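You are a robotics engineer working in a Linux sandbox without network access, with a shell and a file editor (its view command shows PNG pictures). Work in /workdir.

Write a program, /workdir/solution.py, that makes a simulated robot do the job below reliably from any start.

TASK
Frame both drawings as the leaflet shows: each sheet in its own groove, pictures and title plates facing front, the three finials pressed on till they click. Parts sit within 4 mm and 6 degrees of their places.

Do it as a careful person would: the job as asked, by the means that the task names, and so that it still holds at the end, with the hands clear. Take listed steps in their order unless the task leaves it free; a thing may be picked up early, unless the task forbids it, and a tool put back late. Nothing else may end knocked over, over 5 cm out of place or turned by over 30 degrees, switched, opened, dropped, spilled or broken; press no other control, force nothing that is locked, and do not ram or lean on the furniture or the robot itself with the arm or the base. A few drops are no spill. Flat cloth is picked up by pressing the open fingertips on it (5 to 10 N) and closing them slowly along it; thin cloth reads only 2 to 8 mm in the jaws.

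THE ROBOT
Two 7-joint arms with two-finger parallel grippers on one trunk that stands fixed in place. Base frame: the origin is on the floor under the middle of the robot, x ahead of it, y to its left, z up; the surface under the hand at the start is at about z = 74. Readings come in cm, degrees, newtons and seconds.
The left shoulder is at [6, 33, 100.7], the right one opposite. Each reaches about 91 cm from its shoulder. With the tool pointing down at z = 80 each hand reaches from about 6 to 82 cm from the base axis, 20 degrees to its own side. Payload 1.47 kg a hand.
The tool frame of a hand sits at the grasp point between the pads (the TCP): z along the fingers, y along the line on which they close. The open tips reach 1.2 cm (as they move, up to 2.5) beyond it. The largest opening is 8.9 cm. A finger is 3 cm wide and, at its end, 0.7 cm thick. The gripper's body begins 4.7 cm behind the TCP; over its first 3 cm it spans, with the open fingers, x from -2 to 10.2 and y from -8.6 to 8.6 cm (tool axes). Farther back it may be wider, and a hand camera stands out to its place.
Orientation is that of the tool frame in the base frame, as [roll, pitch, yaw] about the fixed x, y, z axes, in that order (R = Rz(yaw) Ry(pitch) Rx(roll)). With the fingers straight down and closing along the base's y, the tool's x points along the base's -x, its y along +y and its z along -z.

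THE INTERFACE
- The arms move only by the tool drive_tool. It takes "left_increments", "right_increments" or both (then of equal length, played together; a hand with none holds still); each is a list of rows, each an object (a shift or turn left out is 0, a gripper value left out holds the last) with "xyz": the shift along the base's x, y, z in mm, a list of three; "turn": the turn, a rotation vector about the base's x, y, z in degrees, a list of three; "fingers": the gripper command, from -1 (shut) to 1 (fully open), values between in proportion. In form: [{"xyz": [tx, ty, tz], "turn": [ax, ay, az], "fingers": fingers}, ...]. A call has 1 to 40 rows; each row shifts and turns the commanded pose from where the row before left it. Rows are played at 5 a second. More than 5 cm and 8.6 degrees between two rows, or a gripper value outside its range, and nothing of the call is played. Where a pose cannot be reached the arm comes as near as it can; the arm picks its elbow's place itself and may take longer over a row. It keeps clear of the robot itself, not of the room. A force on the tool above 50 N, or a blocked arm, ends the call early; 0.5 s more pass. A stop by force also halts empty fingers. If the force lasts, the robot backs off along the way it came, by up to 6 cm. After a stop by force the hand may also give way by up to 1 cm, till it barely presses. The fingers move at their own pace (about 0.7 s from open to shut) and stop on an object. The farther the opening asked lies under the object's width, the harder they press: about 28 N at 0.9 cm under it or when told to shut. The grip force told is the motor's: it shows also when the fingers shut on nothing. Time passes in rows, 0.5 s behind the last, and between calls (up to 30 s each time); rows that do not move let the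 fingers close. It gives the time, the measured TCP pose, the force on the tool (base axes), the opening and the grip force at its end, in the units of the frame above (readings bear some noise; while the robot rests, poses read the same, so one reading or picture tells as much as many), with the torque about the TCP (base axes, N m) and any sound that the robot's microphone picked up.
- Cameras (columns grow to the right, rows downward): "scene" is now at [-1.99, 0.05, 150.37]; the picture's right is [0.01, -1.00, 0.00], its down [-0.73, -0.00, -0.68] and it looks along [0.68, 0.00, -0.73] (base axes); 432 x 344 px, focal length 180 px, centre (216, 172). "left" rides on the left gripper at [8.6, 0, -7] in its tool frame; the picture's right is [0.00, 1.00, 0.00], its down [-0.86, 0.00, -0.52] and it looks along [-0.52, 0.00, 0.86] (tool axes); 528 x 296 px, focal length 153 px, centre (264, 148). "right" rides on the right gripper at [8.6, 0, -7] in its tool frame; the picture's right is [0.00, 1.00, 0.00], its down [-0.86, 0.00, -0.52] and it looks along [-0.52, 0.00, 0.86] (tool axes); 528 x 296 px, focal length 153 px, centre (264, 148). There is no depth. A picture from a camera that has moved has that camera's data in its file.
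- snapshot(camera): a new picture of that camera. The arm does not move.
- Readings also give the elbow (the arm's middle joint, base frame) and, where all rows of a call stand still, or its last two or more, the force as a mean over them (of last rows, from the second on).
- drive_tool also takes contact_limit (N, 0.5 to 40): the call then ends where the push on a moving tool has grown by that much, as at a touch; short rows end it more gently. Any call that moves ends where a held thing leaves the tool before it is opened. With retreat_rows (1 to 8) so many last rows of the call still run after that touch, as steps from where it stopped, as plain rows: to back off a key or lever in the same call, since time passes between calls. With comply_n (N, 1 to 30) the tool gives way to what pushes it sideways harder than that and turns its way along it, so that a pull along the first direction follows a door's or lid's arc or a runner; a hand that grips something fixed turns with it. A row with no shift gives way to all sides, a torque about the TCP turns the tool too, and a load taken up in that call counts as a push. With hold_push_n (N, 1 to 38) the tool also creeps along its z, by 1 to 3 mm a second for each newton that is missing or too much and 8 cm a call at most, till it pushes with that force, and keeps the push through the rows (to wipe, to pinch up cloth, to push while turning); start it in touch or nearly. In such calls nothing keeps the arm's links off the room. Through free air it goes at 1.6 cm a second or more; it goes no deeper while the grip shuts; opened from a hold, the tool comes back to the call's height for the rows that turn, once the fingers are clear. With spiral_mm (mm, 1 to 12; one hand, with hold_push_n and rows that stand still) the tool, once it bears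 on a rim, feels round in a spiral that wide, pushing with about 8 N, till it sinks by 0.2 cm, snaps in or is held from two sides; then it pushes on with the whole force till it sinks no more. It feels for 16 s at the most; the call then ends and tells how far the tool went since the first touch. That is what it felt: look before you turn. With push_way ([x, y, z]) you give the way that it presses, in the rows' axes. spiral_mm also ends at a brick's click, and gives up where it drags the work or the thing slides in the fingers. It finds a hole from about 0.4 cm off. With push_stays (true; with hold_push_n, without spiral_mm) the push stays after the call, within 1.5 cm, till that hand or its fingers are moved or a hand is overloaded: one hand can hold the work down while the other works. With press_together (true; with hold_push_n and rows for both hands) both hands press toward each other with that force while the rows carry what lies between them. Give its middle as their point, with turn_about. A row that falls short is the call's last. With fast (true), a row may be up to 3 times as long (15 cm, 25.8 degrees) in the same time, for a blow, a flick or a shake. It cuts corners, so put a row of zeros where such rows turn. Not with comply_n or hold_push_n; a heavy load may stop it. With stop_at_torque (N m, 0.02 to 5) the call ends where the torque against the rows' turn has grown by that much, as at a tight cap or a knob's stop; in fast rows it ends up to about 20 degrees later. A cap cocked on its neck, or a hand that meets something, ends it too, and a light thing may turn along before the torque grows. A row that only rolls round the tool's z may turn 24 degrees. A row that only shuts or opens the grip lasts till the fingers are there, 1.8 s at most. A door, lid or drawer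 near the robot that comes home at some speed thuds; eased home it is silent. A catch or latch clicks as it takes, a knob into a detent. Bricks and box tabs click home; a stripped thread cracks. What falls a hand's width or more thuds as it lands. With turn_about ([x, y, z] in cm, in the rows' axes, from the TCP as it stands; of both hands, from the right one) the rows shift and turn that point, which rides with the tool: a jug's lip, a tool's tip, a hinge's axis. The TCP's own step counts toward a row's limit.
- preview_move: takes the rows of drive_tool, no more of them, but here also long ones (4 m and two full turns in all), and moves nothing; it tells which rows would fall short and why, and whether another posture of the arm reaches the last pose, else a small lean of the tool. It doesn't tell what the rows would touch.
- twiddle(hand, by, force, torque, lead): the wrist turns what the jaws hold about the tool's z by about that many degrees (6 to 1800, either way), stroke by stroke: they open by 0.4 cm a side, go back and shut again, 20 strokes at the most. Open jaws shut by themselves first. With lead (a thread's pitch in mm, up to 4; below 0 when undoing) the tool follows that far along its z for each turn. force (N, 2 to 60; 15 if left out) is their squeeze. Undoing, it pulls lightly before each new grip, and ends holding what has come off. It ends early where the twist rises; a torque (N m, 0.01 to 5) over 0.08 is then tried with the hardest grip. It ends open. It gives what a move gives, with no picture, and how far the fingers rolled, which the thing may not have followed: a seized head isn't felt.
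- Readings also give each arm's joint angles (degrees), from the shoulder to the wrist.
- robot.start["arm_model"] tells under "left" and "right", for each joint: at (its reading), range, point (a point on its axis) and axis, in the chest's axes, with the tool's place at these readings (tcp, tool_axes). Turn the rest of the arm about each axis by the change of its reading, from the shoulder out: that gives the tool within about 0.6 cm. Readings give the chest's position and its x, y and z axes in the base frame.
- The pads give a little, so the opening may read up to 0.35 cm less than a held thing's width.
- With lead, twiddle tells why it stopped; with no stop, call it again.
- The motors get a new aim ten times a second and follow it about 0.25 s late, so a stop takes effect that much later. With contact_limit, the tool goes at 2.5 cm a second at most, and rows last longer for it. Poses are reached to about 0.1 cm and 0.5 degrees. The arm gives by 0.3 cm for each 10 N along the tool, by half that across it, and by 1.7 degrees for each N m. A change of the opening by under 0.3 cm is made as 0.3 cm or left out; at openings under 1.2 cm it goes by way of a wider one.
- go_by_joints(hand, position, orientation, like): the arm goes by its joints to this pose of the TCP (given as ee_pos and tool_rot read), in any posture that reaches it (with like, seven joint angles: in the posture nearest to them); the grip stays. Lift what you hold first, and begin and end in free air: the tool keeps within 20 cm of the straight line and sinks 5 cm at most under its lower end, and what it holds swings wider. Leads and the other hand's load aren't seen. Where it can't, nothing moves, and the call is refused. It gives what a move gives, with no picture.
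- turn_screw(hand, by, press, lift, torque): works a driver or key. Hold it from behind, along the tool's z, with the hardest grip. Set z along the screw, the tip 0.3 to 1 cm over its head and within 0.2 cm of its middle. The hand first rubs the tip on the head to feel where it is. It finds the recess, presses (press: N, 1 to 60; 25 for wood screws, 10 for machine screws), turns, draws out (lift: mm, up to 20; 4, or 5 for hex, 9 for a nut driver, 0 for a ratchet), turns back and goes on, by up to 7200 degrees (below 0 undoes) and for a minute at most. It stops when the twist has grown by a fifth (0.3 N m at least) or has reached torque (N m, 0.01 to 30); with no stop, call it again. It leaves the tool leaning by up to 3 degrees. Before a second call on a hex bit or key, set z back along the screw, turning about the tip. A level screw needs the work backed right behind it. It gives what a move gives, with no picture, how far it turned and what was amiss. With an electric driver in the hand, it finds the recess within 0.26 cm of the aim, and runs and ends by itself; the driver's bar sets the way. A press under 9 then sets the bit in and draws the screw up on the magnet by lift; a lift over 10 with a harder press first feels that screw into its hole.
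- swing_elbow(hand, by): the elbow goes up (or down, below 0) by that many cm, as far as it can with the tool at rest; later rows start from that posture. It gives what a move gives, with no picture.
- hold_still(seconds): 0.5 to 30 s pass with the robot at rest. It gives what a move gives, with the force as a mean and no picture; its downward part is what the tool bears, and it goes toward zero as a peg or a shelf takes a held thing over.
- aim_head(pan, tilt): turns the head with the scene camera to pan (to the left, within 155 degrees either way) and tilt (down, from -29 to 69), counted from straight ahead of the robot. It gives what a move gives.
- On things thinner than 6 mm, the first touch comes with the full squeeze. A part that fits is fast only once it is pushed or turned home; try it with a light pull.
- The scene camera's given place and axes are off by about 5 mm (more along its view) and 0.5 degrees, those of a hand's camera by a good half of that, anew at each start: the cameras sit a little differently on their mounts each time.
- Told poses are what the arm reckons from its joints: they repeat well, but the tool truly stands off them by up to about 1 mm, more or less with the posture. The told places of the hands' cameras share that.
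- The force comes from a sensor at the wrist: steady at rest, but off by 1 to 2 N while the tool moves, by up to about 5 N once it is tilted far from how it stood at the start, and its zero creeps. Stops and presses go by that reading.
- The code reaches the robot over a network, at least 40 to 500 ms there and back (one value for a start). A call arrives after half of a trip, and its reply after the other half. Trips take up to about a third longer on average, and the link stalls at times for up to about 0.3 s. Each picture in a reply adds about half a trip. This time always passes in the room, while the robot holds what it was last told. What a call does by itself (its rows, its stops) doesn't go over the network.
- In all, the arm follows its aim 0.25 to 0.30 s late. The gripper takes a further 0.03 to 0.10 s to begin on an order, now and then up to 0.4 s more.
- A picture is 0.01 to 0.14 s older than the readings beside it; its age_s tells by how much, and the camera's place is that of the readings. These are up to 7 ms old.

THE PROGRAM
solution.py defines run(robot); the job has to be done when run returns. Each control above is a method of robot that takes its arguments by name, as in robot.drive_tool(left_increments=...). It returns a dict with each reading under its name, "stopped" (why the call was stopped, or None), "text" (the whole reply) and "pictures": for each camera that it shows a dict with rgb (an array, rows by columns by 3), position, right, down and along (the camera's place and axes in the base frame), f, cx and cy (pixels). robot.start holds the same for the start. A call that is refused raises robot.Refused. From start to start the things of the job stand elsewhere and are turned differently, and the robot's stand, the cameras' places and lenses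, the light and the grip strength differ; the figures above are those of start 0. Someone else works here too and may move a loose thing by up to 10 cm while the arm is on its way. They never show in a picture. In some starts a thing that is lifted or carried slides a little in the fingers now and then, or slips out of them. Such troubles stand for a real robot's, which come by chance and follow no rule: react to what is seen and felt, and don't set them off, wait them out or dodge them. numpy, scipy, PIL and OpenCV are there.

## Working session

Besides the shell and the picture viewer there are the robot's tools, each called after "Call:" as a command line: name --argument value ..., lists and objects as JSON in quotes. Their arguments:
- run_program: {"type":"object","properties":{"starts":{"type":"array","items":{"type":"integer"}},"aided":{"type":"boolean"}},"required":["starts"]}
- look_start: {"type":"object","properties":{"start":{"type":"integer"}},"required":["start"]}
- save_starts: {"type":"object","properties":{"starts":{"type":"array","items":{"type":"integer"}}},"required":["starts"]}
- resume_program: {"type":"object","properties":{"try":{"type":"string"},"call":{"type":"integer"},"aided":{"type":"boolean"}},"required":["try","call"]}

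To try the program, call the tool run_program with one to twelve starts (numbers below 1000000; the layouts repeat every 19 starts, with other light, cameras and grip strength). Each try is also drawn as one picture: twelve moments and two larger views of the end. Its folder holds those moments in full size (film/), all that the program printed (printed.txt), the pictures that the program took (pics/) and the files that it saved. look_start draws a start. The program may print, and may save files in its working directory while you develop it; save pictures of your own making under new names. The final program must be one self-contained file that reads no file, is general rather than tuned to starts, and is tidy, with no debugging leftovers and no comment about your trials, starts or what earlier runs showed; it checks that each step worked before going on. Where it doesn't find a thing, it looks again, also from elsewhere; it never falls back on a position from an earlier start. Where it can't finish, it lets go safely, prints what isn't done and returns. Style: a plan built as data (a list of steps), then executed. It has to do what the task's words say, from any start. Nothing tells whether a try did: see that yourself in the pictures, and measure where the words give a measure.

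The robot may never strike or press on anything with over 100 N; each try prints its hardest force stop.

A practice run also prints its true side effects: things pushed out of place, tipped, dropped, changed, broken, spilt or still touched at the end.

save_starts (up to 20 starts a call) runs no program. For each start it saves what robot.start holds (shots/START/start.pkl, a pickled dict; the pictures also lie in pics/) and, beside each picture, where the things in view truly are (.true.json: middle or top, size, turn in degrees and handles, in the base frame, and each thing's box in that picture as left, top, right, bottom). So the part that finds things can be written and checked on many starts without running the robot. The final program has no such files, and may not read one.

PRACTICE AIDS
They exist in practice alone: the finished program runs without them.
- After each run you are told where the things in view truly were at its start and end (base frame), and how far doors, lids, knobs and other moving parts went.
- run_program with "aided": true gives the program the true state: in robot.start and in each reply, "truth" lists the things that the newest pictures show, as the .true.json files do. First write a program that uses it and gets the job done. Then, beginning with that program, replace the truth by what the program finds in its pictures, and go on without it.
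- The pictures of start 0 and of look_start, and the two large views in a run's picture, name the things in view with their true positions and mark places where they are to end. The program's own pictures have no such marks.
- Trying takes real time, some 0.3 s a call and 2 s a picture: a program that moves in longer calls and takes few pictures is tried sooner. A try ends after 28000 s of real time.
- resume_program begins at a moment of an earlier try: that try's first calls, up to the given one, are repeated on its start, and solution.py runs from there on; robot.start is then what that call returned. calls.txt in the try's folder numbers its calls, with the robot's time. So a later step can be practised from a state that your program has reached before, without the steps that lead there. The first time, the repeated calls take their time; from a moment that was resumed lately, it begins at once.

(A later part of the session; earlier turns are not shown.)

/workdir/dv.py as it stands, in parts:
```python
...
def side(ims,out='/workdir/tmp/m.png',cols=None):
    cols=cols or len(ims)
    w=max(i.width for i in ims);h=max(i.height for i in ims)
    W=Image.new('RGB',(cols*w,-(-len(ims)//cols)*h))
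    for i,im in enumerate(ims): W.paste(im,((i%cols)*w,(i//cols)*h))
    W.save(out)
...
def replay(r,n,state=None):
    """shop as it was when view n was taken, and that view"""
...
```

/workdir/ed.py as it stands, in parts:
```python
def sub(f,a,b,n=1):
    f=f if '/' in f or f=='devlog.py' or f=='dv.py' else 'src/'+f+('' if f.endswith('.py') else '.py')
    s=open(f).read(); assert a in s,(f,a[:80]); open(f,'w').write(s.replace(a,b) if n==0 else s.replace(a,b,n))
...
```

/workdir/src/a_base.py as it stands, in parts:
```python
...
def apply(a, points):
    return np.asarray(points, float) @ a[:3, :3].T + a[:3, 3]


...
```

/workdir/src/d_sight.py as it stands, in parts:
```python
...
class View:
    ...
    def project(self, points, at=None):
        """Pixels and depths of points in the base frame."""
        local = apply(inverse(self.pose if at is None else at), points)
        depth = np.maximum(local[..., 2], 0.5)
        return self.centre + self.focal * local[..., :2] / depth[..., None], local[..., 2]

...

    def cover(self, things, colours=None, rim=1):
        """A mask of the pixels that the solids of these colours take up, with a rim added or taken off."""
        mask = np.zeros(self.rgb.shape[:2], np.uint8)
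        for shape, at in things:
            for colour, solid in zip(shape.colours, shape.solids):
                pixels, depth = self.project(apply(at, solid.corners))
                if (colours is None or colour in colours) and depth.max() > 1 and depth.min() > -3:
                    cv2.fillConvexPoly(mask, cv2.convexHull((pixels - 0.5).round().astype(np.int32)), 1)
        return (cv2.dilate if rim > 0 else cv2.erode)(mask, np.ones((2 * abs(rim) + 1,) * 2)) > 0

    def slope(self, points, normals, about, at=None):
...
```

View /workdir/tmp/m.png

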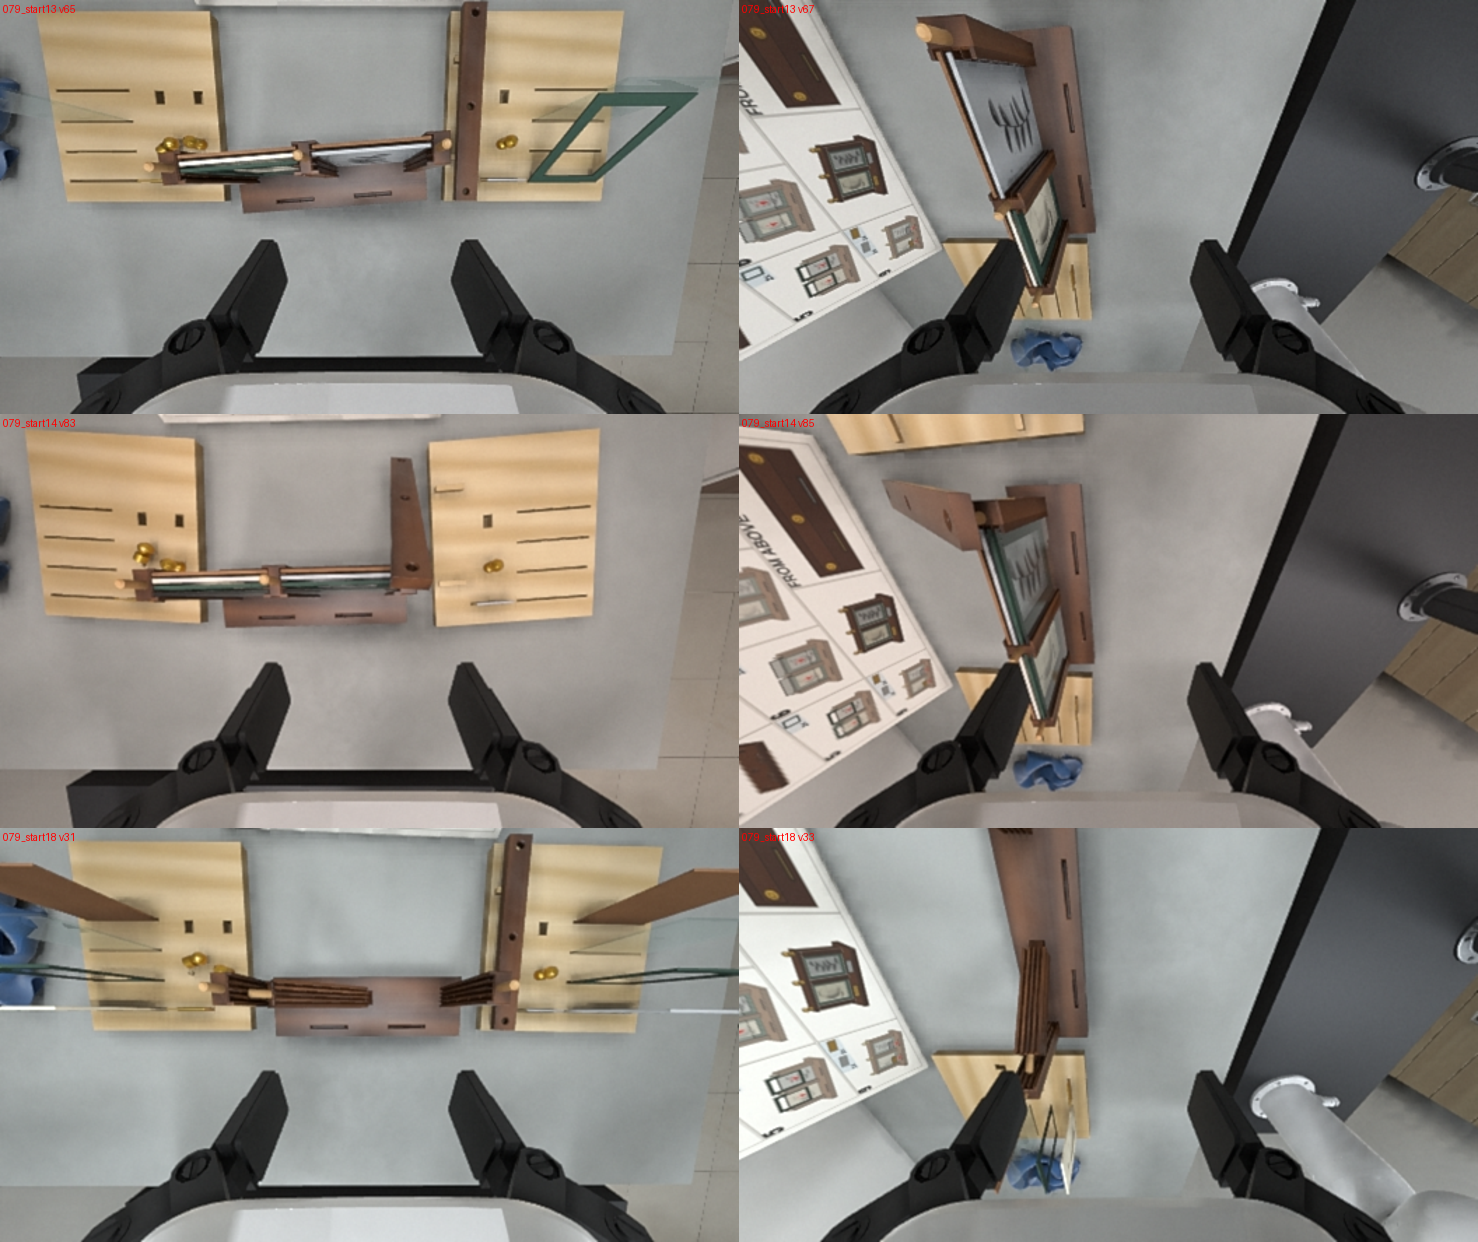

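```bash
cd /workdir && cat t/s1.py; cat src/c_shapes.py | sed -n 95,234p; grep -n "TABLE_BACK\s*=\|TABLE_FRONT\|MOST_LEAN =" src/a_base.py src/b_arm.py src/f_parts.py src/h_motion.py | head
```

```text
from dv import *
def views_of(r,ns):
    sh=None; vs=[]
    for n in ns:
        s,v=replay(r,n); vs.append(v); sh=s
    return sh,vs
if __name__=='__main__':
    sh,vs=views_of('079_start7',[131,132,133,134]); p=sh.parts['right title plate']
    print([t for t in vs[1].truth if 'silver' in t['name']], p.last_seen[:3,3])
    ev=Evidence(vs,'silver',sh.things(p))
    for tilt in (-35,-45,35):
        at=pose((47.1,-24.1,75.1))@spin(Z,-93)@spin(X,tilt)@pose(-p.shape.middle)
        s=sight(sh,p,vs,ev,at); print(tilt,s.merit,apply(s.pose,p.shape.middle),ev.overlap(Placed(p.shape,s.pose)),ev.of(p.shape,s.pose[None]))
    ims=[Image.fromarray(((m+0.15)*200).clip(0,255).astype(np.uint8)).convert('RGB') for m in ev.maps]
    sh2,v2=replay('079_start7',139); p2=sh2.parts['right title plate']
    sh3,_=replay('079_start7',140)
    o=overlay(v2,[sh2.leaflet.placed,Placed(p.shape,pose((79.08,-7.17,74.43))@spin(Z,88)@spin(X,90)@pose(-p.shape.middle))],sc=1)
    side(ims+[o,raw('079_start7',1,sc=1)],cols=3)
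TABLE, TABLE_FRONT, TABLE_BACK, TABLE_SIDE, SAFE_SIDE = 74.0, 23.0, 85.0, 66.0, 58.5
POST_PITCH, POST_LINE, POST_HEIGHT, PIN_HEIGHT = 12.2, 1.4, 13.6, 2.1
SHEET_WIDTH, SHEET_HEIGHT, SHEET_THICKNESS, GROOVE_PITCH = 10.8, 13.5, 0.3, 0.62
PLATE_LINE, RAIL_THICKNESS = -3.17, 1.2

# Each shape has its origin where it bears on what carries it; its front is its -y side.
PLINTH = Shape(("walnut", box(29.0, 9.2, -2.25, 0)),
               holes=[oblong(i * POST_PITCH, POST_LINE, 0, 1.3, 1.9) for i in (-1, 0, 1)]
               + [oblong(i * POST_PITCH / 2, PLATE_LINE, 0, 5.8, 0.45) for i in (-1, 1)])
POST = Shape(("walnut", box(2.2, 3.0, 0, POST_HEIGHT)), ("walnut", box(1.2, 1.8, -1.5, 0)),
             ("beech", turned((POST_HEIGHT, 0.4), (POST_HEIGHT + PIN_HEIGHT, 0.4))))
RAIL = Shape(("walnut", box(27.2, 3.2, 0, RAIL_THICKNESS)),
             holes=[circle(i * POST_PITCH, 0, RAIL_THICKNESS, 0.5) for i in (-1, 0, 1)])
FINIAL = Shape(("gold", turned((0, 0.84), (1.15, 0.84))),
               ("gold", turned((1.36, 0.55), (1.69, 0.84), (2.14, 0.95), (2.59, 0.84), (3.0, 0.4))))
LEAFLET = Shape(("paper", box(48, 0.5, 0, 32)))
TUFT = Shape(("cloth", box(3, 3, -1, 1)))


def sheet(colour):
    return Shape((colour, box(SHEET_WIDTH, SHEET_THICKNESS, 0, SHEET_HEIGHT)))


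def window_mount(border=1.5):
    inner = SHEET_WIDTH - 2 * border
    sides = [box(border, SHEET_THICKNESS, 0, SHEET_HEIGHT, x=i * (SHEET_WIDTH - border) / 2) for i in (-1, 1)]
    bars = [box(inner, SHEET_THICKNESS, z, z + border) for z in (0, SHEET_HEIGHT - border)]
    return Shape(*[("green", solid) for solid in sides + bars])


def title_plate(colour):
    return Shape((colour, box(5.6, 0.3, -1.0, 1.8)))


SHEET_SLOTS = {"drawing": -10.5, "mount": -6.0, "pane": -1.5, "backing": 3.0}


def rack(sign):
    slots = [oblong(x, 6 * sign, 0, 0.4, 11.0) for x in SHEET_SLOTS.values()]
    return Shape(("beech", box(27.7, 24.9, -1.65, 0)), holes=slots)


@functools.cache
def gripper(opening):
    """The fingers, their links, the body and the camera, in the tool's frame."""
    half, tip = opening / 2, tip_reach(opening)
    solids = []
    for side in (-1, 1):
        solids += [Solid(corners((-1.5, 1.5), (side * half, side * (half + 0.7)), (tip - 3.7, tip))),
                   Solid(corners((-1.5, 1.5), (side * half, side * (half + 1.35)), (tip - 3.7, tip - 1.3))),
                   Solid(np.vstack([corners((-1.5, 1.5), (side * half, side * (half + 2.0)), (tip - 3.5,)),
                                    corners((-1.5, 1.5), (side * 0.3, side * (half / 2 + 5.9)), (-4.7, -6.0))]))]
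    solids += [Solid(np.vstack([corners((-2.3, 2.3), (-4.5, 4.5), (-4.7,)), corners((-3.3, 3.3), (-5.2, 5.2), (-7, -14))])),
               box(2.5, 3.8, -14, -8.5, x=-4.25), box(3.0, 3.0, -10, -6.4, x=9.6), box(8.0, 3.0, -12, -9, x=6)]
    return Shape(*[("black", solid) for solid in solids])


@functools.cache
def limb(length):
    return Shape(("white", turned((-4, 6.0), (length + 4, 6.0))))


def limbs(chain, joints):
    """The upper arm, the forearm and the wrist as placed shapes."""
    tool, points, _ = chain.forward(joints)
    ends = [points[0], points[3], points[4], apply(tool, -19 * Z)]
    return [Placed(limb(round(np.linalg.norm(b - a))), frame(a, b - a, X + Y + Z / 7)) for a, b in zip(ends, ends[1:])]


def screened(eye, points, things):
    """Which points lie behind these placed shapes, seen from the eye."""
    rays = points - eye
    rays /= np.linalg.norm(rays, axis=1, keepdims=True)
    result = np.zeros(len(points), bool)
    for shape, at in things:
        to_middle = apply(at, shape.middle) - eye
        near = np.flatnonzero(to_middle @ to_middle - (rays @ to_middle) ** 2 < shape.radius ** 2)
        if len(near):
            back = inverse(at)
            local_eye, local = apply(back, eye), apply(back, points[near])
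            for colour, solid in zip(shape.colours, shape.solids):
                if colour != "glass" and solid.distance(local_eye) > 0:
                    result[near] |= solid.hides(local_eye, local)
    return result


class Obstacles:
    """Placed shapes, each solid taken as the box around it."""

    def __init__(self, things):
        self.frames = np.array([at @ pose((s.low + s.high) / 2) for shape, at in things for s in shape.solids])
        self.halves = np.array([(s.high - s.low) / 2 for shape, _ in things for s in shape.solids])

    def gap(self, shape, at, most=4.0):
        """How far a shape at this pose keeps from all of them; below zero where it overlaps one."""
        local = inverse(at) @ self.frames
        outside = np.abs(np.einsum("mji,mj->mi", local[:, :3, :3], shape.middle - local[:, :3, 3])) - self.halves
        near = np.linalg.norm(outside.clip(0), axis=1) < shape.radius + most
        if not near.any():
            return most
        lumps, normals = shape.bulk
        sides, middles = local[near, :3, :3].transpose(0, 2, 1), local[near, :3, 3]
        crossed = np.cross(sides[:, :, None], np.eye(3)).reshape(-1, 9, 3) + 1e-6
        axes = np.concatenate([sides, crossed, np.broadcast_to(normals, (len(sides),) + normals.shape)], axis=1)
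        axes = axes / np.linalg.norm(axes, axis=2, keepdims=True)
        extent = (np.abs(axes @ sides.transpose(0, 2, 1)) * self.halves[near, None]).sum(axis=2)
        spans = (lumps @ axes.reshape(-1, 3).T - np.einsum("maj,mj->ma", axes, middles).ravel())
        apartness = np.maximum(spans.min(axis=1), -spans.max(axis=1)).reshape(-1, *extent.shape) - extent
        return min(most, float(apartness.max(axis=2).min()))


class Body:
    """A thing of the job. Its place is kept relative to what carries it: another body, a hand or nothing."""

    def __init__(self, name, shape, place=None, carrier=None):
        self.name, self.shape, self.place, self.carrier = name, shape, place, carrier
        self.shunned = []

    @property
    def known(self):
        return self.place is not None and getattr(self.carrier, "known", True)

    @property
    def pose(self):
        return self.place if self.carrier is None else self.carrier.pose @ self.place

    @property
    def middle(self):
        return apply(self.pose, self.shape.middle)

    @property
    def placed(self):
        return Placed(self.shape, self.pose)

    def failures(self, hand, tool):
        """The cost of a tool pose that has been tried on it in vain."""
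        return 15 * sum(one is hand and np.dot(apart(tool, bad), (1, 0.1)) < 1.2 for one, bad in self.shunned)

    def put(self, at, carrier=None):
        self.place, self.carrier = at if carrier is None else inverse(carrier.pose) @ at, carrier
src/h_motion.py:133:MOST_LEAN = 62
```

```bash
cd /workdir && cat src/f_parts.py src/h_motion.py
```

```text
# ---------------------------------------------------------------------------- the parts of the frame

Hold = namedtuple("Hold", "tool width opening cost")

# alike: turns of the shape that change nothing
# rests: the ways in which it can stand or lie; stops: the ways in which it may be put down to be taken anew
# mouth: its height over its seat as it first enters; inside: the height under which it is safely in
# play: how far it may be off in x and y as it enters
# doubt: how far it may seem to be off in the fingers: along and about the pads' level line, their normal and their steepest line
Kind = namedtuple("Kind", "name shape alike rests stops holds mouth inside play doubt", defaults=[(0.07, 0.02, 0.15, 0.1, 0.4, 0.15)])


def holds(points, closings, angles, bites, straight=-Z):
    """All ways to take a shape, as tool poses in its frame, each with what speaks against it.

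    A point is (place, cost), a closing (axis, width, opening, cost) and a bite (how far the tips
    go past the point, how far the point lies off the middle of the pads, cost).
    """
    result = []
    for (point, a), (axis, width, opening, b), angle, (past, off, c), side in itertools.product(
            points, closings, angles, bites, (1, -1)):
        way = apply(spin(axis, angle), straight)
        tool = frame(point, way, np.cross(side * axis, way)) @ shift(-off, 0, past - tip_reach(width))
        result.append(Hold(tool, width, opening, a + b + c))
    return sorted(result, key=lambda hold: hold.cost)


def both_ways(*values):
    return sorted({sign * value for value in values for sign in (1, -1)})


def all_round(*rests):
    return [spin(Z, yaw) @ rest for rest in rests for yaw in range(0, 360, 45)]


HALF_TURN = spin(Z, 180)
CORNER_BITES = [(0.75, off, 4) for off in both_ways(0.75)] + [(0.55, off, 7) for off in both_ways(0.95)]
POST_HOLDS = holds([(z * Z, cost) for z, cost in ((11.2, 0), (9.5, 4), (6.8, 8), (4.0, 12), (1.5, 16), (0.6, 20))],
                   [(Y, 3.0, 5.2, 0), (X, 2.2, 4.4, 6), (Y, 3.0, 3.9, 8), (X, 2.2, 3.1, 14)],
                   both_ways(0, 30, 45, 60, 90, 120), [(2.0, 0, 0), (0.8, 0, 3), (0.1, 0, 9)] + CORNER_BITES)
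POST_RESTS = [SAME, spin(X, 90), spin(Y, 90)]
FLAT_RESTS = [spin(X, 90), SAME, spin(Y, 90)]
SHEET_CLOSINGS = [(Y, SHEET_THICKNESS, 2.2, 0), (Y, SHEET_THICKNESS, 1.4, 8), (Y, SHEET_THICKNESS, 4.4, 10)]
SHEET_BITES = [(2.5, 0, 0), (0.9, 0, 12)]
SHEET_HOLDS = holds([(SHEET_HEIGHT * Z, 0)], SHEET_CLOSINGS, both_ways(0, 15), [(3.0, 0, 0), (0.9, 0, 14), (0.5, 0, 28)])
SHEET_HOLDS += holds([(0 * Z, 10)], SHEET_CLOSINGS, (150, 180, 210), SHEET_BITES)
for flank in (1, -1):
    SHEET_HOLDS += (holds([((5.2 * flank, 0, 13.5), 20)], SHEET_CLOSINGS, flank * np.array([0, 40, 90]), [(3.2, 0, 0), (2.0, 0, 6)])
                    + holds([((5.4 * flank, 0, 6.75), 10)], SHEET_CLOSINGS, flank * np.array([60, 90, 120]), SHEET_BITES)
                    + holds([((5.2 * flank, 0, 0), 20)], SHEET_CLOSINGS, flank * np.array([90, 140, 180]), [(2.5, 0, 0)]))
SHEET_HOLDS.sort(key=lambda hold: hold.cost)
SHEET_STOPS = all_round(*[spin(X, -55) @ spin(Y, angle) for angle in (0, 90, 180, 270)])
PLATE_ENDS = [(X, 5.6, 7.0, 0), (X, 5.6, 6.4, 8)]
PLATE_HOLDS = (holds([(0.9 * Z, 0)], PLATE_ENDS, both_ways(0, 16, 22, 30, 40),
                     [(past, off, cost) for past, cost in ((0.55, 0), (0.4, 3)) for off in both_ways(0, 0.5)])
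               + holds([(1.3 * Z, 20)], PLATE_ENDS, both_ways(30, 38, 45, 55), [(0, off, 0) for off in both_ways(1.5)])
               + holds([(-0.5 * Z, 20)], PLATE_ENDS, both_ways(125, 135, 142, 150), [(0, off, 0) for off in both_ways(1.5)])
               + holds([(0.4 * Z, 10)], PLATE_ENDS, both_ways(60, 90, 120, 135, 150), [(0, off, 0) for off in both_ways(0, 1.2, 1.5)])
               + holds([((x, 0, 0.4), 30) for x in both_ways(0, 2)], [(Z, 2.8, 4.2, 0)], range(0, 360, 45),
                       [(0, off, 0) for off in both_ways(0, 1.5)], X))
PLATE_HOLDS.sort(key=lambda hold: hold.cost)
FINIAL_HOLDS = holds([(2.14 * Z, 0)], [(Y, 1.9, 3.7, 0), (Y, 1.9, 2.8, 8)], both_ways(0, 30, 45, 60, 90),
                     [(1.7, 0, 0), (0.7, 0, 3)] + CORNER_BITES)
RAIL_HOLDS = holds([((x, 0, 0.6), abs(x) * 3) for x in both_ways(0, 4)], [(Y, 3.2, 5.2, 0), (Y, 3.2, 4.2, 8)],
                   both_ways(0, 20), [(1.15, 0, 0), (0.35, 0, 12)])


def post_kind(name, alike):
    stops = all_round(SAME, spin(Y, 90), spin(Y, -90), spin(X, 90))
    return Kind(name, POST, alike, POST_RESTS, stops, POST_HOLDS, 1.5, 0.95, (0.15, 0.15))


def sheet_kind(name, shape, alike):
    return Kind(name, shape, alike, FLAT_RESTS, SHEET_STOPS, SHEET_HOLDS, POST_HEIGHT, 9.0, (0.2, 0.14))


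def plate_kind(colour):
    return Kind("plate", title_plate(colour), [SAME], FLAT_RESTS, all_round(spin(X, -90), SAME), PLATE_HOLDS, 1.0, 0.65,
                (0.13, 0.11), (0.03, 0.1, 0.15, 0.1, 0.4, 0.8))


END_POST, MIDDLE_POST = post_kind("end post", [SAME]), post_kind("middle post", [SAME, HALF_TURN])
BACKING, PANE = sheet_kind("backing", sheet("board"), [SAME]), sheet_kind("pane", sheet("glass"), [SAME])
POT, LEAF = sheet_kind("drawing", sheet("cream"), [SAME]), sheet_kind("drawing", sheet("blue"), [SAME])
MOUNT = sheet_kind("mount", window_mount(), [SAME])
TOP_RAIL = Kind("rail", RAIL, [SAME, HALF_TURN], [SAME, spin(X, 90)], all_round(SAME)[:4], RAIL_HOLDS,
                PIN_HEIGHT, 1.3, (0.12, 0.12))
KNOB = Kind("finial", FINIAL, [spin(Z, a) for a in range(0, 360, 15)], [SAME, spin(Y, 85)],
            [SAME] + all_round(spin(Y, 85)), FINIAL_HOLDS, PIN_HEIGHT - RAIL_THICKNESS, 0.55, (0.12, 0.12))
SIGNS = {"left": 1, "right": -1}


class Part(Body):
    """A part with its home in the rack of one side and its seat on the plinth."""

    def __init__(self, name, kind, side, home, seat):
        super().__init__(name, kind.shape)
        self.kind, self.side, self.home, self.seat = kind, side, home, seat
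        self.last_seen = self.gripped = self.doubt = self.carry = self.picture = None
        self.folds, self.slide = np.empty((0, 3)), 0.0
        self.strayed = self.put_off = False

    @property
    def held(self):
        return isinstance(self.carrier, Hand)

    @property
    def faced(self):
        """Whether it can be seen which is its front."""
        return self.picture is not None or self.kind.name == "plate"

    def take_up(self, carry, place, aside=0.12, turned=1.0):
        """Notes that it is gripped. If it was loose, it may sit in the fingers so far aside and turned."""
        self.strayed, self.folds, self.slide = self.carrier is None, self.folds[:0], 0.0
        self.doubt = np.maximum(self.kind.doubt, self.strayed * np.array([aside, 0, 0, 0, turned, 0]))
        self.carrier, self.carry, self.place, self.gripped = carry.hand, carry, place, place

    def lose(self):
        self.last_seen, self.place, self.carrier = self.pose, None, None


def ways_up(part, at):
    """The poses that a sheet may be taken to have; a plain one has no top."""
    return [at] if part.kind.name == "drawing" else [at, at @ shift(z=SHEET_HEIGHT) @ spin(Y, 180)]


def parts():
    """The kit, by name. In the racks all parts face the robot; the plinth's -x end is its left end."""
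    kit = []

    def add(name, kind, side, home, seat, turn=0):
        home = shift(home[0], SIGNS[side] * home[1], home[2]) @ spin(Z, turn - 90)
        kit.append(Part(name, kind, side, home, pose(seat) @ spin(Z, turn)))

    top = POST_HEIGHT + RAIL_THICKNESS
    for side, sign in SIGNS.items():
        add(f"{side} post", END_POST, side, (2, -4, 0), (-sign * POST_PITCH, POST_LINE, 0), 90 - 90 * sign)
        add(f"{side} finial", KNOB, side, (-5, -4, 0), (-sign * POST_PITCH, POST_LINE, top))
        add(f"{side} title plate", plate_kind("gold" if sign > 0 else "silver"), side, (-10.5, -4, 0.2),
            (-sign * POST_PITCH / 2, PLATE_LINE, 0))
        for groove, kind in enumerate((BACKING, POT if sign > 0 else LEAF, MOUNT, PANE)):
            add(f"{side} {kind.name}", kind, side, (SHEET_SLOTS[kind.name], 6, -1.4),
                (-sign * POST_PITCH / 2, POST_LINE + (1.5 - groove) * GROOVE_PITCH, 0))
    add("middle post", MIDDLE_POST, "left", (2, -9.8, 0), (0, POST_LINE, 0))
    add("middle finial", KNOB, "left", (-5, -9.8, 0), (0, POST_LINE, top))
    kit.append(Part("top rail", TOP_RAIL, "right", shift(0, 9.9, 0.8), shift(0, POST_LINE, POST_HEIGHT)))
    return {part.name: part for part in kit}


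# ---------------------------------------------------------------------------- getting about

CEILING, ROOM, SLIDE = 116.0, 1.8, 2.4
HAND_CAMERA = pose((8.6, 0, -7)) @ spin(Y, -31) @ spin(Z, 90)


def crossings(start, goal):
    """Lists of poses that lead to the goal: turning the short way, and with a whole turn more either way."""
    yield [goal]
    for whole in sorted((-360, 360), key=lambda turn: turn * between(start, goal)[1][2]):
        shares = np.linspace(0, 1, 7)[1:]
        yield [pose(at[:3, 3], (spin(Z, whole * share) @ at)[:3, :3]) for share in shares for at in [blend(start, goal, share)]]


def routes(shop, hand, goal, opening):
    """Paths that rise, cross clear of everything and come down to the goal, each with the joints at its end."""
    load = shop.carried_by(hand)
    obstacles = shop.obstacles(hand, *load)
    fingers = gripper(round(max(opening, hand.opening), 1))

    def clear(tool):
        return obstacles.gap(fingers, tool) > ROOM and all(
            obstacles.gap(part.shape, moved(tool @ part.place, -sag * Z)) > 0.5 * ROOM for part in load for sag in (0, SLIDE))

    start, reach = hand.aim, hand.chain.within_reach
    for leap, which in itertools.product((40, 90), range(3)):
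        for height in np.arange(min(start[2, 3], goal[2, 3]), CEILING, 2.0):
            top, end = (at_height(at, max(at[2, 3], height)) for at in (start, goal))
            across = [reach(at) for at in [top] + stations(top, *list(crossings(top, end))[which])]
            if all(map(clear, across[::-1])):
                path = [reach(at) for at in stations(start, top)] + across[1:]
                path += [reach(at) for at in stations(end, goal)[:-1]] + [goal]
                joints = hand.chain.follow(path, hand.joints, leap)
                if joints is not None:
                    yield path, joints
                    break


def best_route(shop, hand, goal, opening=None, onward=()):
    """The first route that ends in a posture from which the way leads on through other poses, or None."""
    for path, joints in routes(shop, hand, goal, opening or 0.0):
        if hand.chain.follow(map(hand.chain.within_reach, stations(goal, *onward)), joints) is not None and hand.gets_along(path):
            return path
    return None


def travel(shop, hand, goal, opening=None, onward=()):
    """Goes to a pose in free air, by way of the park where the arm's posture does not lead there."""
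    park(shop, shop.other_hand(hand))
    path = best_route(shop, hand, goal, opening, onward)
    if path is None:
        park(shop, hand)
        path = best_route(shop, hand, goal, opening, onward) or best_route(shop, hand, goal, opening)
    if path is None:
        raise Trouble(f"the {hand.side} hand finds no way to {np.round(goal[:3, 3])}")
    if hand.move(*path, opening=opening, rest=1):
        raise Trouble(f"the {hand.side} hand was stopped on its way")
    way, turn = apart(hand.pose, goal)
    if way > 0.6 or turn > 2.5:
        hand.aim = hand.pose
        raise Trouble(f"the {hand.side} hand fell short of {np.round(goal[:3, 3])}")


def way_out(tool):
    """The steepest direction in the plane of the pads."""
    return unit(Z - tool[2, 1] * tool[:3, 1])


def above(shop, hand, tool, opening, way=Z):
    """The lowest pose over a tool pose at which the gripper has room all round."""
    obstacles = shop.obstacles(hand, *shop.carried_by(hand))
    rise = next((z for z in np.arange(3.0, 20.0) if obstacles.gap(gripper(opening), moved(tool, z * way)) > ROOM + 0.2), 20.0)
    return hand.chain.within_reach(moved(tool, rise * way))


def park(shop, hand):
    """Takes a hand out of the way and sets its posture right again."""
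    if apart(hand.aim, hand.park)[0] > 1:
        top = at_height(hand.aim, hand.park[2, 3])
        plain = [*map(hand.chain.within_reach, stations(hand.aim, top)), pose(hand.park[:3, 3], top[:3, :3])]
        if hand.move(*(best_route(shop, hand, hand.park) or plain)) or hand.pose[2, 3] < hand.park[2, 3] - 9:
            raise Trouble(f"the {hand.side} hand does not get out of the way")
    if np.abs(hand.joints - hand.rest).max() > 20 or apart(hand.pose, hand.aim)[0] > 1:
        hand.swing_home()


def postures(hand, tool, obstacles):
    """The joint angles in which an arm comes to a pose from its park, turning one way round or the other."""
    for way in itertools.islice(crossings(hand.park, moved(tool, 10 * Z)), 2):
        path = [*map(hand.chain.within_reach, stations(hand.park, *way, pace=12, sweep=24)), tool]
        joints = hand.chain.follow(path, hand.rest, leap=70)
        if joints is not None and (lean(tool) < 25 or min(obstacles.gap(*arm) for arm in limbs(hand.chain, joints)[1:]) > 0):
            yield joints


def discomfort(hand, tool, obstacles):
    """What speaks against the posture that a pose needs; infinite where the arm does not get there."""
    efforts = []
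    for joints in postures(hand, tool, obstacles):
        efforts.append(strain(joints))
        if abs(joints[6]) < 150:
            break
    return min(efforts, default=np.inf)


def viewpoint(shop, hand, part, used, distance):
    """A tool pose from which the hand's camera sees a part well, and otherwise than from the used ones."""
    obstacles, others = shop.obstacles(hand), shop.things(part)
    points, choices = apply(part.pose, part.shape.filling), []
    for side, tilt, farther in itertools.product(range(0, 360, 30), (25, 0, -15), (0, 4, 9, 15)):
        tool = pointing_down((0, 0, 0), side, tilt)
        eye = tool @ HAND_CAMERA
        tool = moved(tool, part.middle - eye[:3, 3] - (distance + farther) * eye[:3, 2])
        if obstacles.gap(gripper(FULL_OPENING), tool) > ROOM + 0.2:
            eye = tool @ HAND_CAMERA
            again = max([eye[:3, 2] @ (at @ HAND_CAMERA)[:3, 2] for at in used], default=0.0)
            cost = 40 * screened(eye[:3, 3], points, others).mean() + 0.8 * farther + 50 * max(again - 0.6, 0)
            cost += 12 * part.faced * max(0.55 - eye[:3, 2] @ part.pose[:3, 1], 0)
            choices.append((cost + 0.02 * apart(hand.aim, tool)[1], tool))
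    best = (np.inf, None)
    for cost, tool in sorted(choices, key=lambda choice: choice[0]):
        if cost > best[0]:
            break
        best = min(best, (cost + discomfort(hand, tool, obstacles), tool), key=lambda choice: choice[0])
    return best[1]


Grasp = namedtuple("Grasp", "cost tool")
Carry = namedtuple("Carry", "cost hand hold take leave stopover lift", defaults=[None] * 6)
RISES = (0.0, 1.5, 3.0, 5.0, 8.0, 12.0)
MOST_LEAN = 62


class Stance:
    """A part at one pose, and how well a hand can hold it there.

    It may be let go `slack` above that pose, and has to be held just so from `mouth` above it.
    """

    def __init__(self, shop, hand, part, at, slack=0.0, mouth=0.0):
        self.hand, self.part, self.at, self.mouth, self.grasps = hand, part, at, mouth, {}
        self.obstacles, self.itself = shop.obstacles(hand, part), Obstacles([Placed(part.shape, at)])
        self.floors = np.linspace(0, slack, 12 if slack else 1)

    def tools(self, hold):
        return [tool for turn in self.part.kind.alike for tool in [self.at @ turn @ hold.tool] if lean(tool) < MOST_LEAN]

    def gap(self, hold, tool):
        return min(self.obstacles.gap(gripper(opening), tool) for opening in (hold.opening, hold.width))

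    def objections(self, hold, tool):
        """The cost of leaning, of turning the hand or the part round, of a grip that has failed and of cloth between the fingers."""
        pinched = np.abs(apply(inverse(tool), self.part.folds) - 0.7 * Z) < (1.7, hold.opening / 2 + 0.4, 2.1)
        turned_round = self.part.kind is not KNOB and apart(tool, self.at @ hold.tool)[1] > 90
        return (0.25 * lean(tool) + 0.03 * apart(tool, self.hand.aim)[1] + 4 * turned_round + self.part.failures(self.hand, tool)
                + 8 * np.sqrt(pinched.all(axis=1).sum()))

    def grasp(self, hold):
        """The best turn of a hold, with its cost."""
        key = (hold.tool.tobytes(), hold.opening)
        if key in self.grasps:
            return self.grasps[key]
        best = Grasp(np.inf, None)
        for cost, tool in sorted(((self.objections(hold, tool), tool) for tool in self.tools(hold)), key=lambda pair: pair[0]):
            floor = next((z for z in self.floors if self.gap(hold, moved(tool, z * Z)) > 0.12), None) if cost < best.cost else None
            way = way_out(tool)
            if floor is None or min(self.itself.gap(gripper(hold.opening), moved(tool, z * way)) for z in RISES) < 0.05:
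                continue
            gap = min(self.gap(hold, moved(tool, floor * Z + z * way)) for z in RISES[1:])
            if gap > 0.12:
                cost += 20 * max(0.6 - gap, 0) + 15 * floor / (self.floors[-1] + 0.5)
                cost += max(discomfort(self.hand, moved(tool, z * Z), self.obstacles) for z in {floor, max(floor, self.mouth)})
                best = min(best, Grasp(cost, tool), key=lambda grasp: grasp.cost)
        return self.grasps.setdefault(key, best)


def plan_carry(start, target, limit=np.inf):
    """The best way, cheaper than the limit, to carry a part from one stance to another; or None."""
    best, (familiar, other) = None, sorted((start, target), key=lambda stance: -len(stance.grasps))
    for hold in start.part.kind.holds:
        if hold.cost < limit and other.tools(hold) and hold.cost + familiar.grasp(hold).cost < limit:
            cost = hold.cost + start.grasp(hold).cost + target.grasp(hold).cost
            if cost < limit:
                best, limit = Carry(cost, start.hand, hold, start.grasp(hold).tool, target.grasp(hold).tool), cost
    return best
```

```bash
cd /workdir && cp -r src old/src_079b && ./py - <<'E'
from ed import *
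sub('d_sight','''        mask = np.zeros(self.rgb.shape[:2], np.uint8)
        for shape, at in things:
            for colour, solid in zip(shape.colours, shape.solids):
                pixels, depth = self.project(apply(at, solid.corners))
                if (colours is None or colour in colours) and depth.max() > 1 and depth.min() > -3:
                    cv2.fillConvexPoly(mask, cv2.convexHull((pixels - 0.5).round().astype(np.int32)), 1)
''','''        mask = np.zeros(self.rgb.shape[:2], np.uint8)
        for shape, at in things:
            for colour, solid in zip(shape.colours, shape.solids):
                points = apply(at, solid.corners)
                depth = self.project(points)[1]
                if (colours is None or colour in colours) and depth.max() > 1 and (depth.min() > -3 or colour == "paper"):
                    cv2.fillConvexPoly(mask, cv2.convexHull((self.outline(points, depth) - 0.5).round().astype(np.int32)), 1)
''')
sub('d_sight','''    def cover(self, things''','''    def outline(self, points, depth):
        """The pixels of the corners of a convex solid, which is cut off where it passes the camera."""
        front = depth > 1
        shares = (depth[front, None] - 1) / (depth[front, None] - depth[~front])
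        cuts = points[front, None] + shares[..., None] * (points[~front] - points[front, None])
        return self.project(np.vstack([points[front], cuts.reshape(-1, 3)]))[0]

    def cover(self, things''')
E
cat ed.py | head -30
./py - <<'E'
from dv import *
ims=[]
for r,n in (('079_start18',33),('079_start7',133),('079_start7',134),('079_start14',85)):
    sh,v=replay(r,n)
    m=v.cover([sh.leaflet.placed]); s=v.cover(v.screens)
    rgb=v.rgb.copy(); rgb[m,0]*=0.5; rgb[s,1]=150
    ims.append(Image.fromarray(rgb.astype(np.uint8)))
side(ims,cols=2)
E
```

```text
def sub(f,a,b,n=1):
    f=f if '/' in f or f=='devlog.py' or f=='dv.py' else 'src/'+f+('' if f.endswith('.py') else '.py')
    s=open(f).read(); assert a in s,(f,a[:80]); open(f,'w').write(s.replace(a,b) if n==0 else s.replace(a,b,n))
def fn(f,name,new):
    """replace a top-level def/class by name"""
    import re
    f=f if f.startswith('src/') else 'src/'+f+('' if f.endswith('.py') else '.py'); s=open(f).read()
    m=re.search(r'^(def|class) '+name+r'\b.*?(?=^\S|\Z)',s,re.S|re.M); assert m,(f,name)
    end=m.end()
    if s[end:end+1]==')': raise Exception('odd')
    open(f,'w').write((s[:m.start()]+(new.strip('\n')+'\n\n\n' if new else '')+s[end:]).rstrip('\n')+'\n')
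```

View /workdir/tmp/m.png

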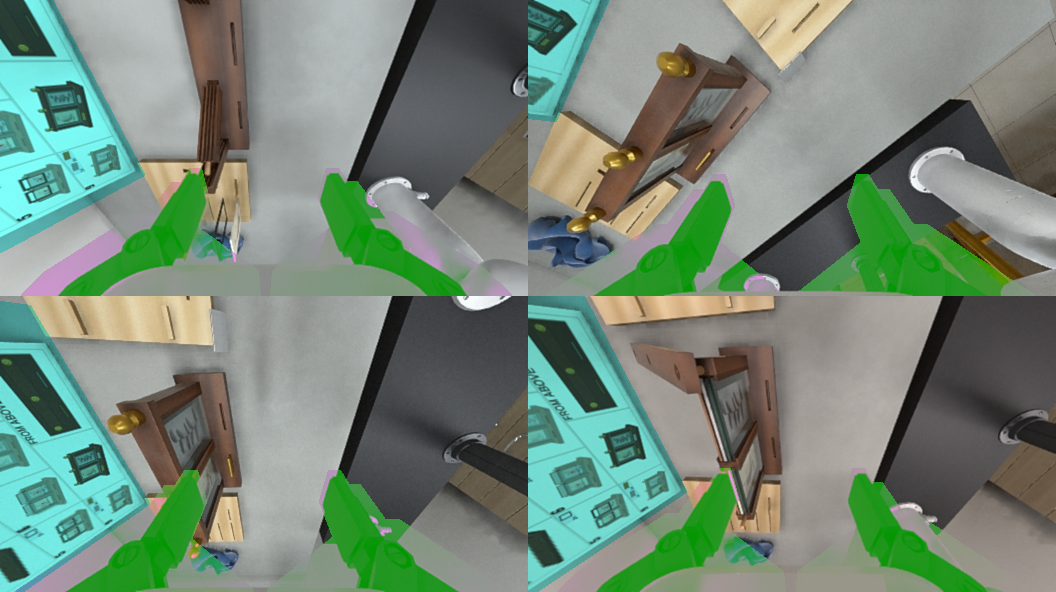

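```bash
cd /workdir && ls -t t | head -60 | tr '\n' ' '; grep -l "hunt(" t/*.py | xargs ls -t | head; nproc
```

```text
pry.py s1.py drops2.py w2.py w1.py drops.py map.py u3.py u4.py u2.py u1.py r7.py r1.py q9.py r4.py r6.py r5.py r3.py r2.py q8.py q7.py q6.py q5.py q4.py q3.py q2.py q1.py p3.py p1.py f1.py pl.py s7.py s6.py s5.py s4.py s3.py s2.py cs.py s0.py c3.py c1.py c2.py b1.py v.py a6.py a9.py a8.py a7.py a5.py a4.py a3.py ds.py a2.py a1.py h2.py h4.py h3.py v1.py j2.py j1.py t/q8.py
t/q7.py
t/p1.py
t/s7.py
t/s0.py
t/b1.py
t/v.py
t/a6.py
t/h1.py
t/p2.py
2
```

```bash
cd /workdir && cat t/q8.py; echo ----; cat t/q7.py; echo ----; cat t/p1.py | head -40; grep -l "hunt right title plate" runs/*/log.txt | tr '\n' ' '
```

```text
exec(open('/workdir/t/cs.py').read())
import copy
C=[c for c in pickle.load(open('/workdir/tmp/sheetcases.pkl','rb')) if 'pane' in c['name']]
for i,c in enumerate(C):
    if i%2!=int(sys.argv[1]): continue
    R=[replay(c['run'],n) for n,_ in c['views'][:4]]; sh=R[0][0]; V=[v for _,v in R]; p=sh.parts[c['name']]; spot=p.last_seen[:3,3]
    s=hunt(sh,p,V,spot,26); m=apply(s.pose,p.shape.middle)
    o=f"{c['run'][-2:]} {c['name']} true {s.merit:.2f} {m} up {s.pose[2,1]:.1f} "+(f"err {np.linalg.norm(m-apply(c['pose'],p.shape.middle)):.1f}" if 'pose' in c else 'unknown')
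    sh.parts['x']=Body('x',p.shape,c.get('pose',s.pose)); f=hunt(sh,p,V,spot,26); print(o,f'false {f.merit:.2f}',apply(f.pose,p.shape.middle),flush=True)
----
exec(open('/workdir/t/cs.py').read())
def go(r,name,vs,about=None,within=13):
    R=[replay(r,n) for n in vs]; sh=R[0][0]; V=[v for _,v in R]; p=sh.parts[name]; o=''
    if p.known:
        ev=Evidence(V,p.shape.colours[0],sh.things(p)); s=best_way_round(sh,p,V,ev,p.pose); o=f'near {s.merit:.2f} {apply(s.pose,p.shape.middle)}'
    s=hunt(sh,p,V,p.middle if about is None else np.array(about),within); print(r,vs,o,f'hunt {s.merit:.2f}',apply(s.pose,p.shape.middle),s.pose[2,:3],flush=True)
go('055_start73','right title plate',[111,112,113,114])
go('055_start73','right title plate',[111,112,113,114],(45,-30,74),26)
go('055_start74','right title plate',[123,124,125,126],(52,-14,74),26)
go('055_start80','left pane',[75,76,77,78],(60,39,74),26)
go('055_start80','left pane',[79,80])
go('055_start80','left pane',[79,80,81,82,83])
----
exec(open('/workdir/t/pl.py').read())
ims=[]; res=[]
for i,c in enumerate(plate_cases()):
    if not re.search(sys.argv[1],c['name']): continue
    sh,p,V=load(c); t0=time.time()
    if i==18: c['at']=np.array([47.3,-27.3,75.5]); V=V[:4]
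    s=hunt(sh,p,V[:4],c['src'],26); m=apply(s.pose,p.shape.middle); o=f"{i} {c['name'][:5]} tilt {c['tilt']} hunt {s.merit:.2f} err {np.linalg.norm(m-c['at']):.1f}"
    if len(V)>4:
        W=V[4:]; ev=Evidence(W,p.shape.colours[0],sh.things(p)); s2=best_way_round(sh,p,W,ev,s.pose); o+=f" close {s2.merit:.2f}"
        if s2.merit<0.72: s2=max(s2,hunt(sh,p,W,m,13),key=lambda x:x.merit)
        o+=f" {s2.merit:.2f} err {np.linalg.norm(apply(s2.pose,p.shape.middle)-c['at']):.1f} up {s2.pose[2,:3]}"
    else: s2=s
    print(o,f'{time.time()-t0:.0f}s',flush=True); res.append((i,s2.pose))
    ims+=[crop(v,c['at'],40,28,things=[Placed(p.shape,s2.pose)],label=f"{i} v{v.n}") for v in (V+V)[1:7]]
side(ims,cols=6); pickle.dump(res,open(f'/workdir/tmp/plates_{sys.argv[1]}.pkl','wb'))
runs/036_start46/log.txt runs/037_start40/log.txt runs/039_start49/log.txt runs/050_start64/log.txt runs/050_start69/log.txt runs/050_start70/log.txt runs/052_start64/log.txt runs/053_start64/log.txt runs/054_start70/log.txt runs/055_start73/log.txt runs/055_start74/log.txt runs/063_start89/log.txt runs/079_start11/log.txt runs/079_start13/log.txt runs/079_start14/log.txt runs/079_start15/log.txt runs/079_start7/log.txt runs/079_start9/log.txt 
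```

```bash
cd /workdir && grep -n "def _truth\|def _true\|_NAMES\|def _err" devlog.py; sed -n '/def _err/,/^def /p' devlog.py | head -40; cat t/pl.py | head -40
```

```text
37:def _err(b):
def _err(b):
    if not _T[0] or not b.known: return ''
    key={'drawing':'study','pane':'pane','plate':'plate','plinth':'plinth'}.get(getattr(getattr(b,'kind',None),'name','plinth'),getattr(getattr(b,'kind',None),'name',''))
    m=b.middle if b.shape is not PLINTH else apply(b.pose,-1.2*Z); c=[t for t in _T[0] if key in t['name']]
    if not c: return ''
    t=min(c,key=lambda t:np.linalg.norm(m-t['centre'])); return f"err {m-t['centre']} yaw {wrap(bearing(b.pose[:3,0])-t['yaw']):.1f} tilt {t['tilt']}"
def _wrap(name,fmt):
exec(open('/workdir/t/cs.py').read())
def plate_cases():
    out=[]
    for d in sorted(glob.glob('/workdir/runs/03[89]_*')):
        for m in re.finditer(r'^DROP (\w+ title plate) from \[(.*?)\] views (\[.*?\]) (\[.*\)\])',open(d+'/log.txt').read(),re.M):
            t=eval(m[4]); out.append(dict(run=d.split('/')[-1],name=m[1],views=eval(m[3]),at=np.array(t[0][0]),tilt=t[0][2],src=np.array(m[2].split(),float)))
    out.append(dict(run='050_start64',name='right title plate',views=[105,106,107,108,109,110],at=np.array([49.5,-9.2,76.55]),tilt=90,src=np.array([47,-10,88.])))
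    out.append(dict(run='050_start64',name='right title plate',views=[117,118,119,120,112,113,114],at=np.array([38.1,-32.1,75.4]),tilt=0,src=np.array([38,-32,75.])))
    out.append(dict(run='050_start70',name='right title plate',views=[153,154,155,156,157,158,159,160,161],at=np.array([54,-18.3,75.]),tilt=90,src=np.array([50,-19,95.])))
    return out
def load(c):
    R=[replay(c['run'],n) for n in c['views']]; sh=R[0][0]; parked(sh); p=sh.parts[c['name']]; p.place=None; p.carrier=None
    p.last_seen=pose(c['src'])@spin(Z,-90); return sh,p,[v for _,v in R]
def crop(v,at,w=44,h=34,sc=2.2,things=(),label=None):
    x,y=np.clip(v.project(at)[0],(w,h),v.size-(w,h)).astype(int)
    return overlay(v,list(things),[],(x-w,y-h,x+w,y+h),sc,label=label)
```

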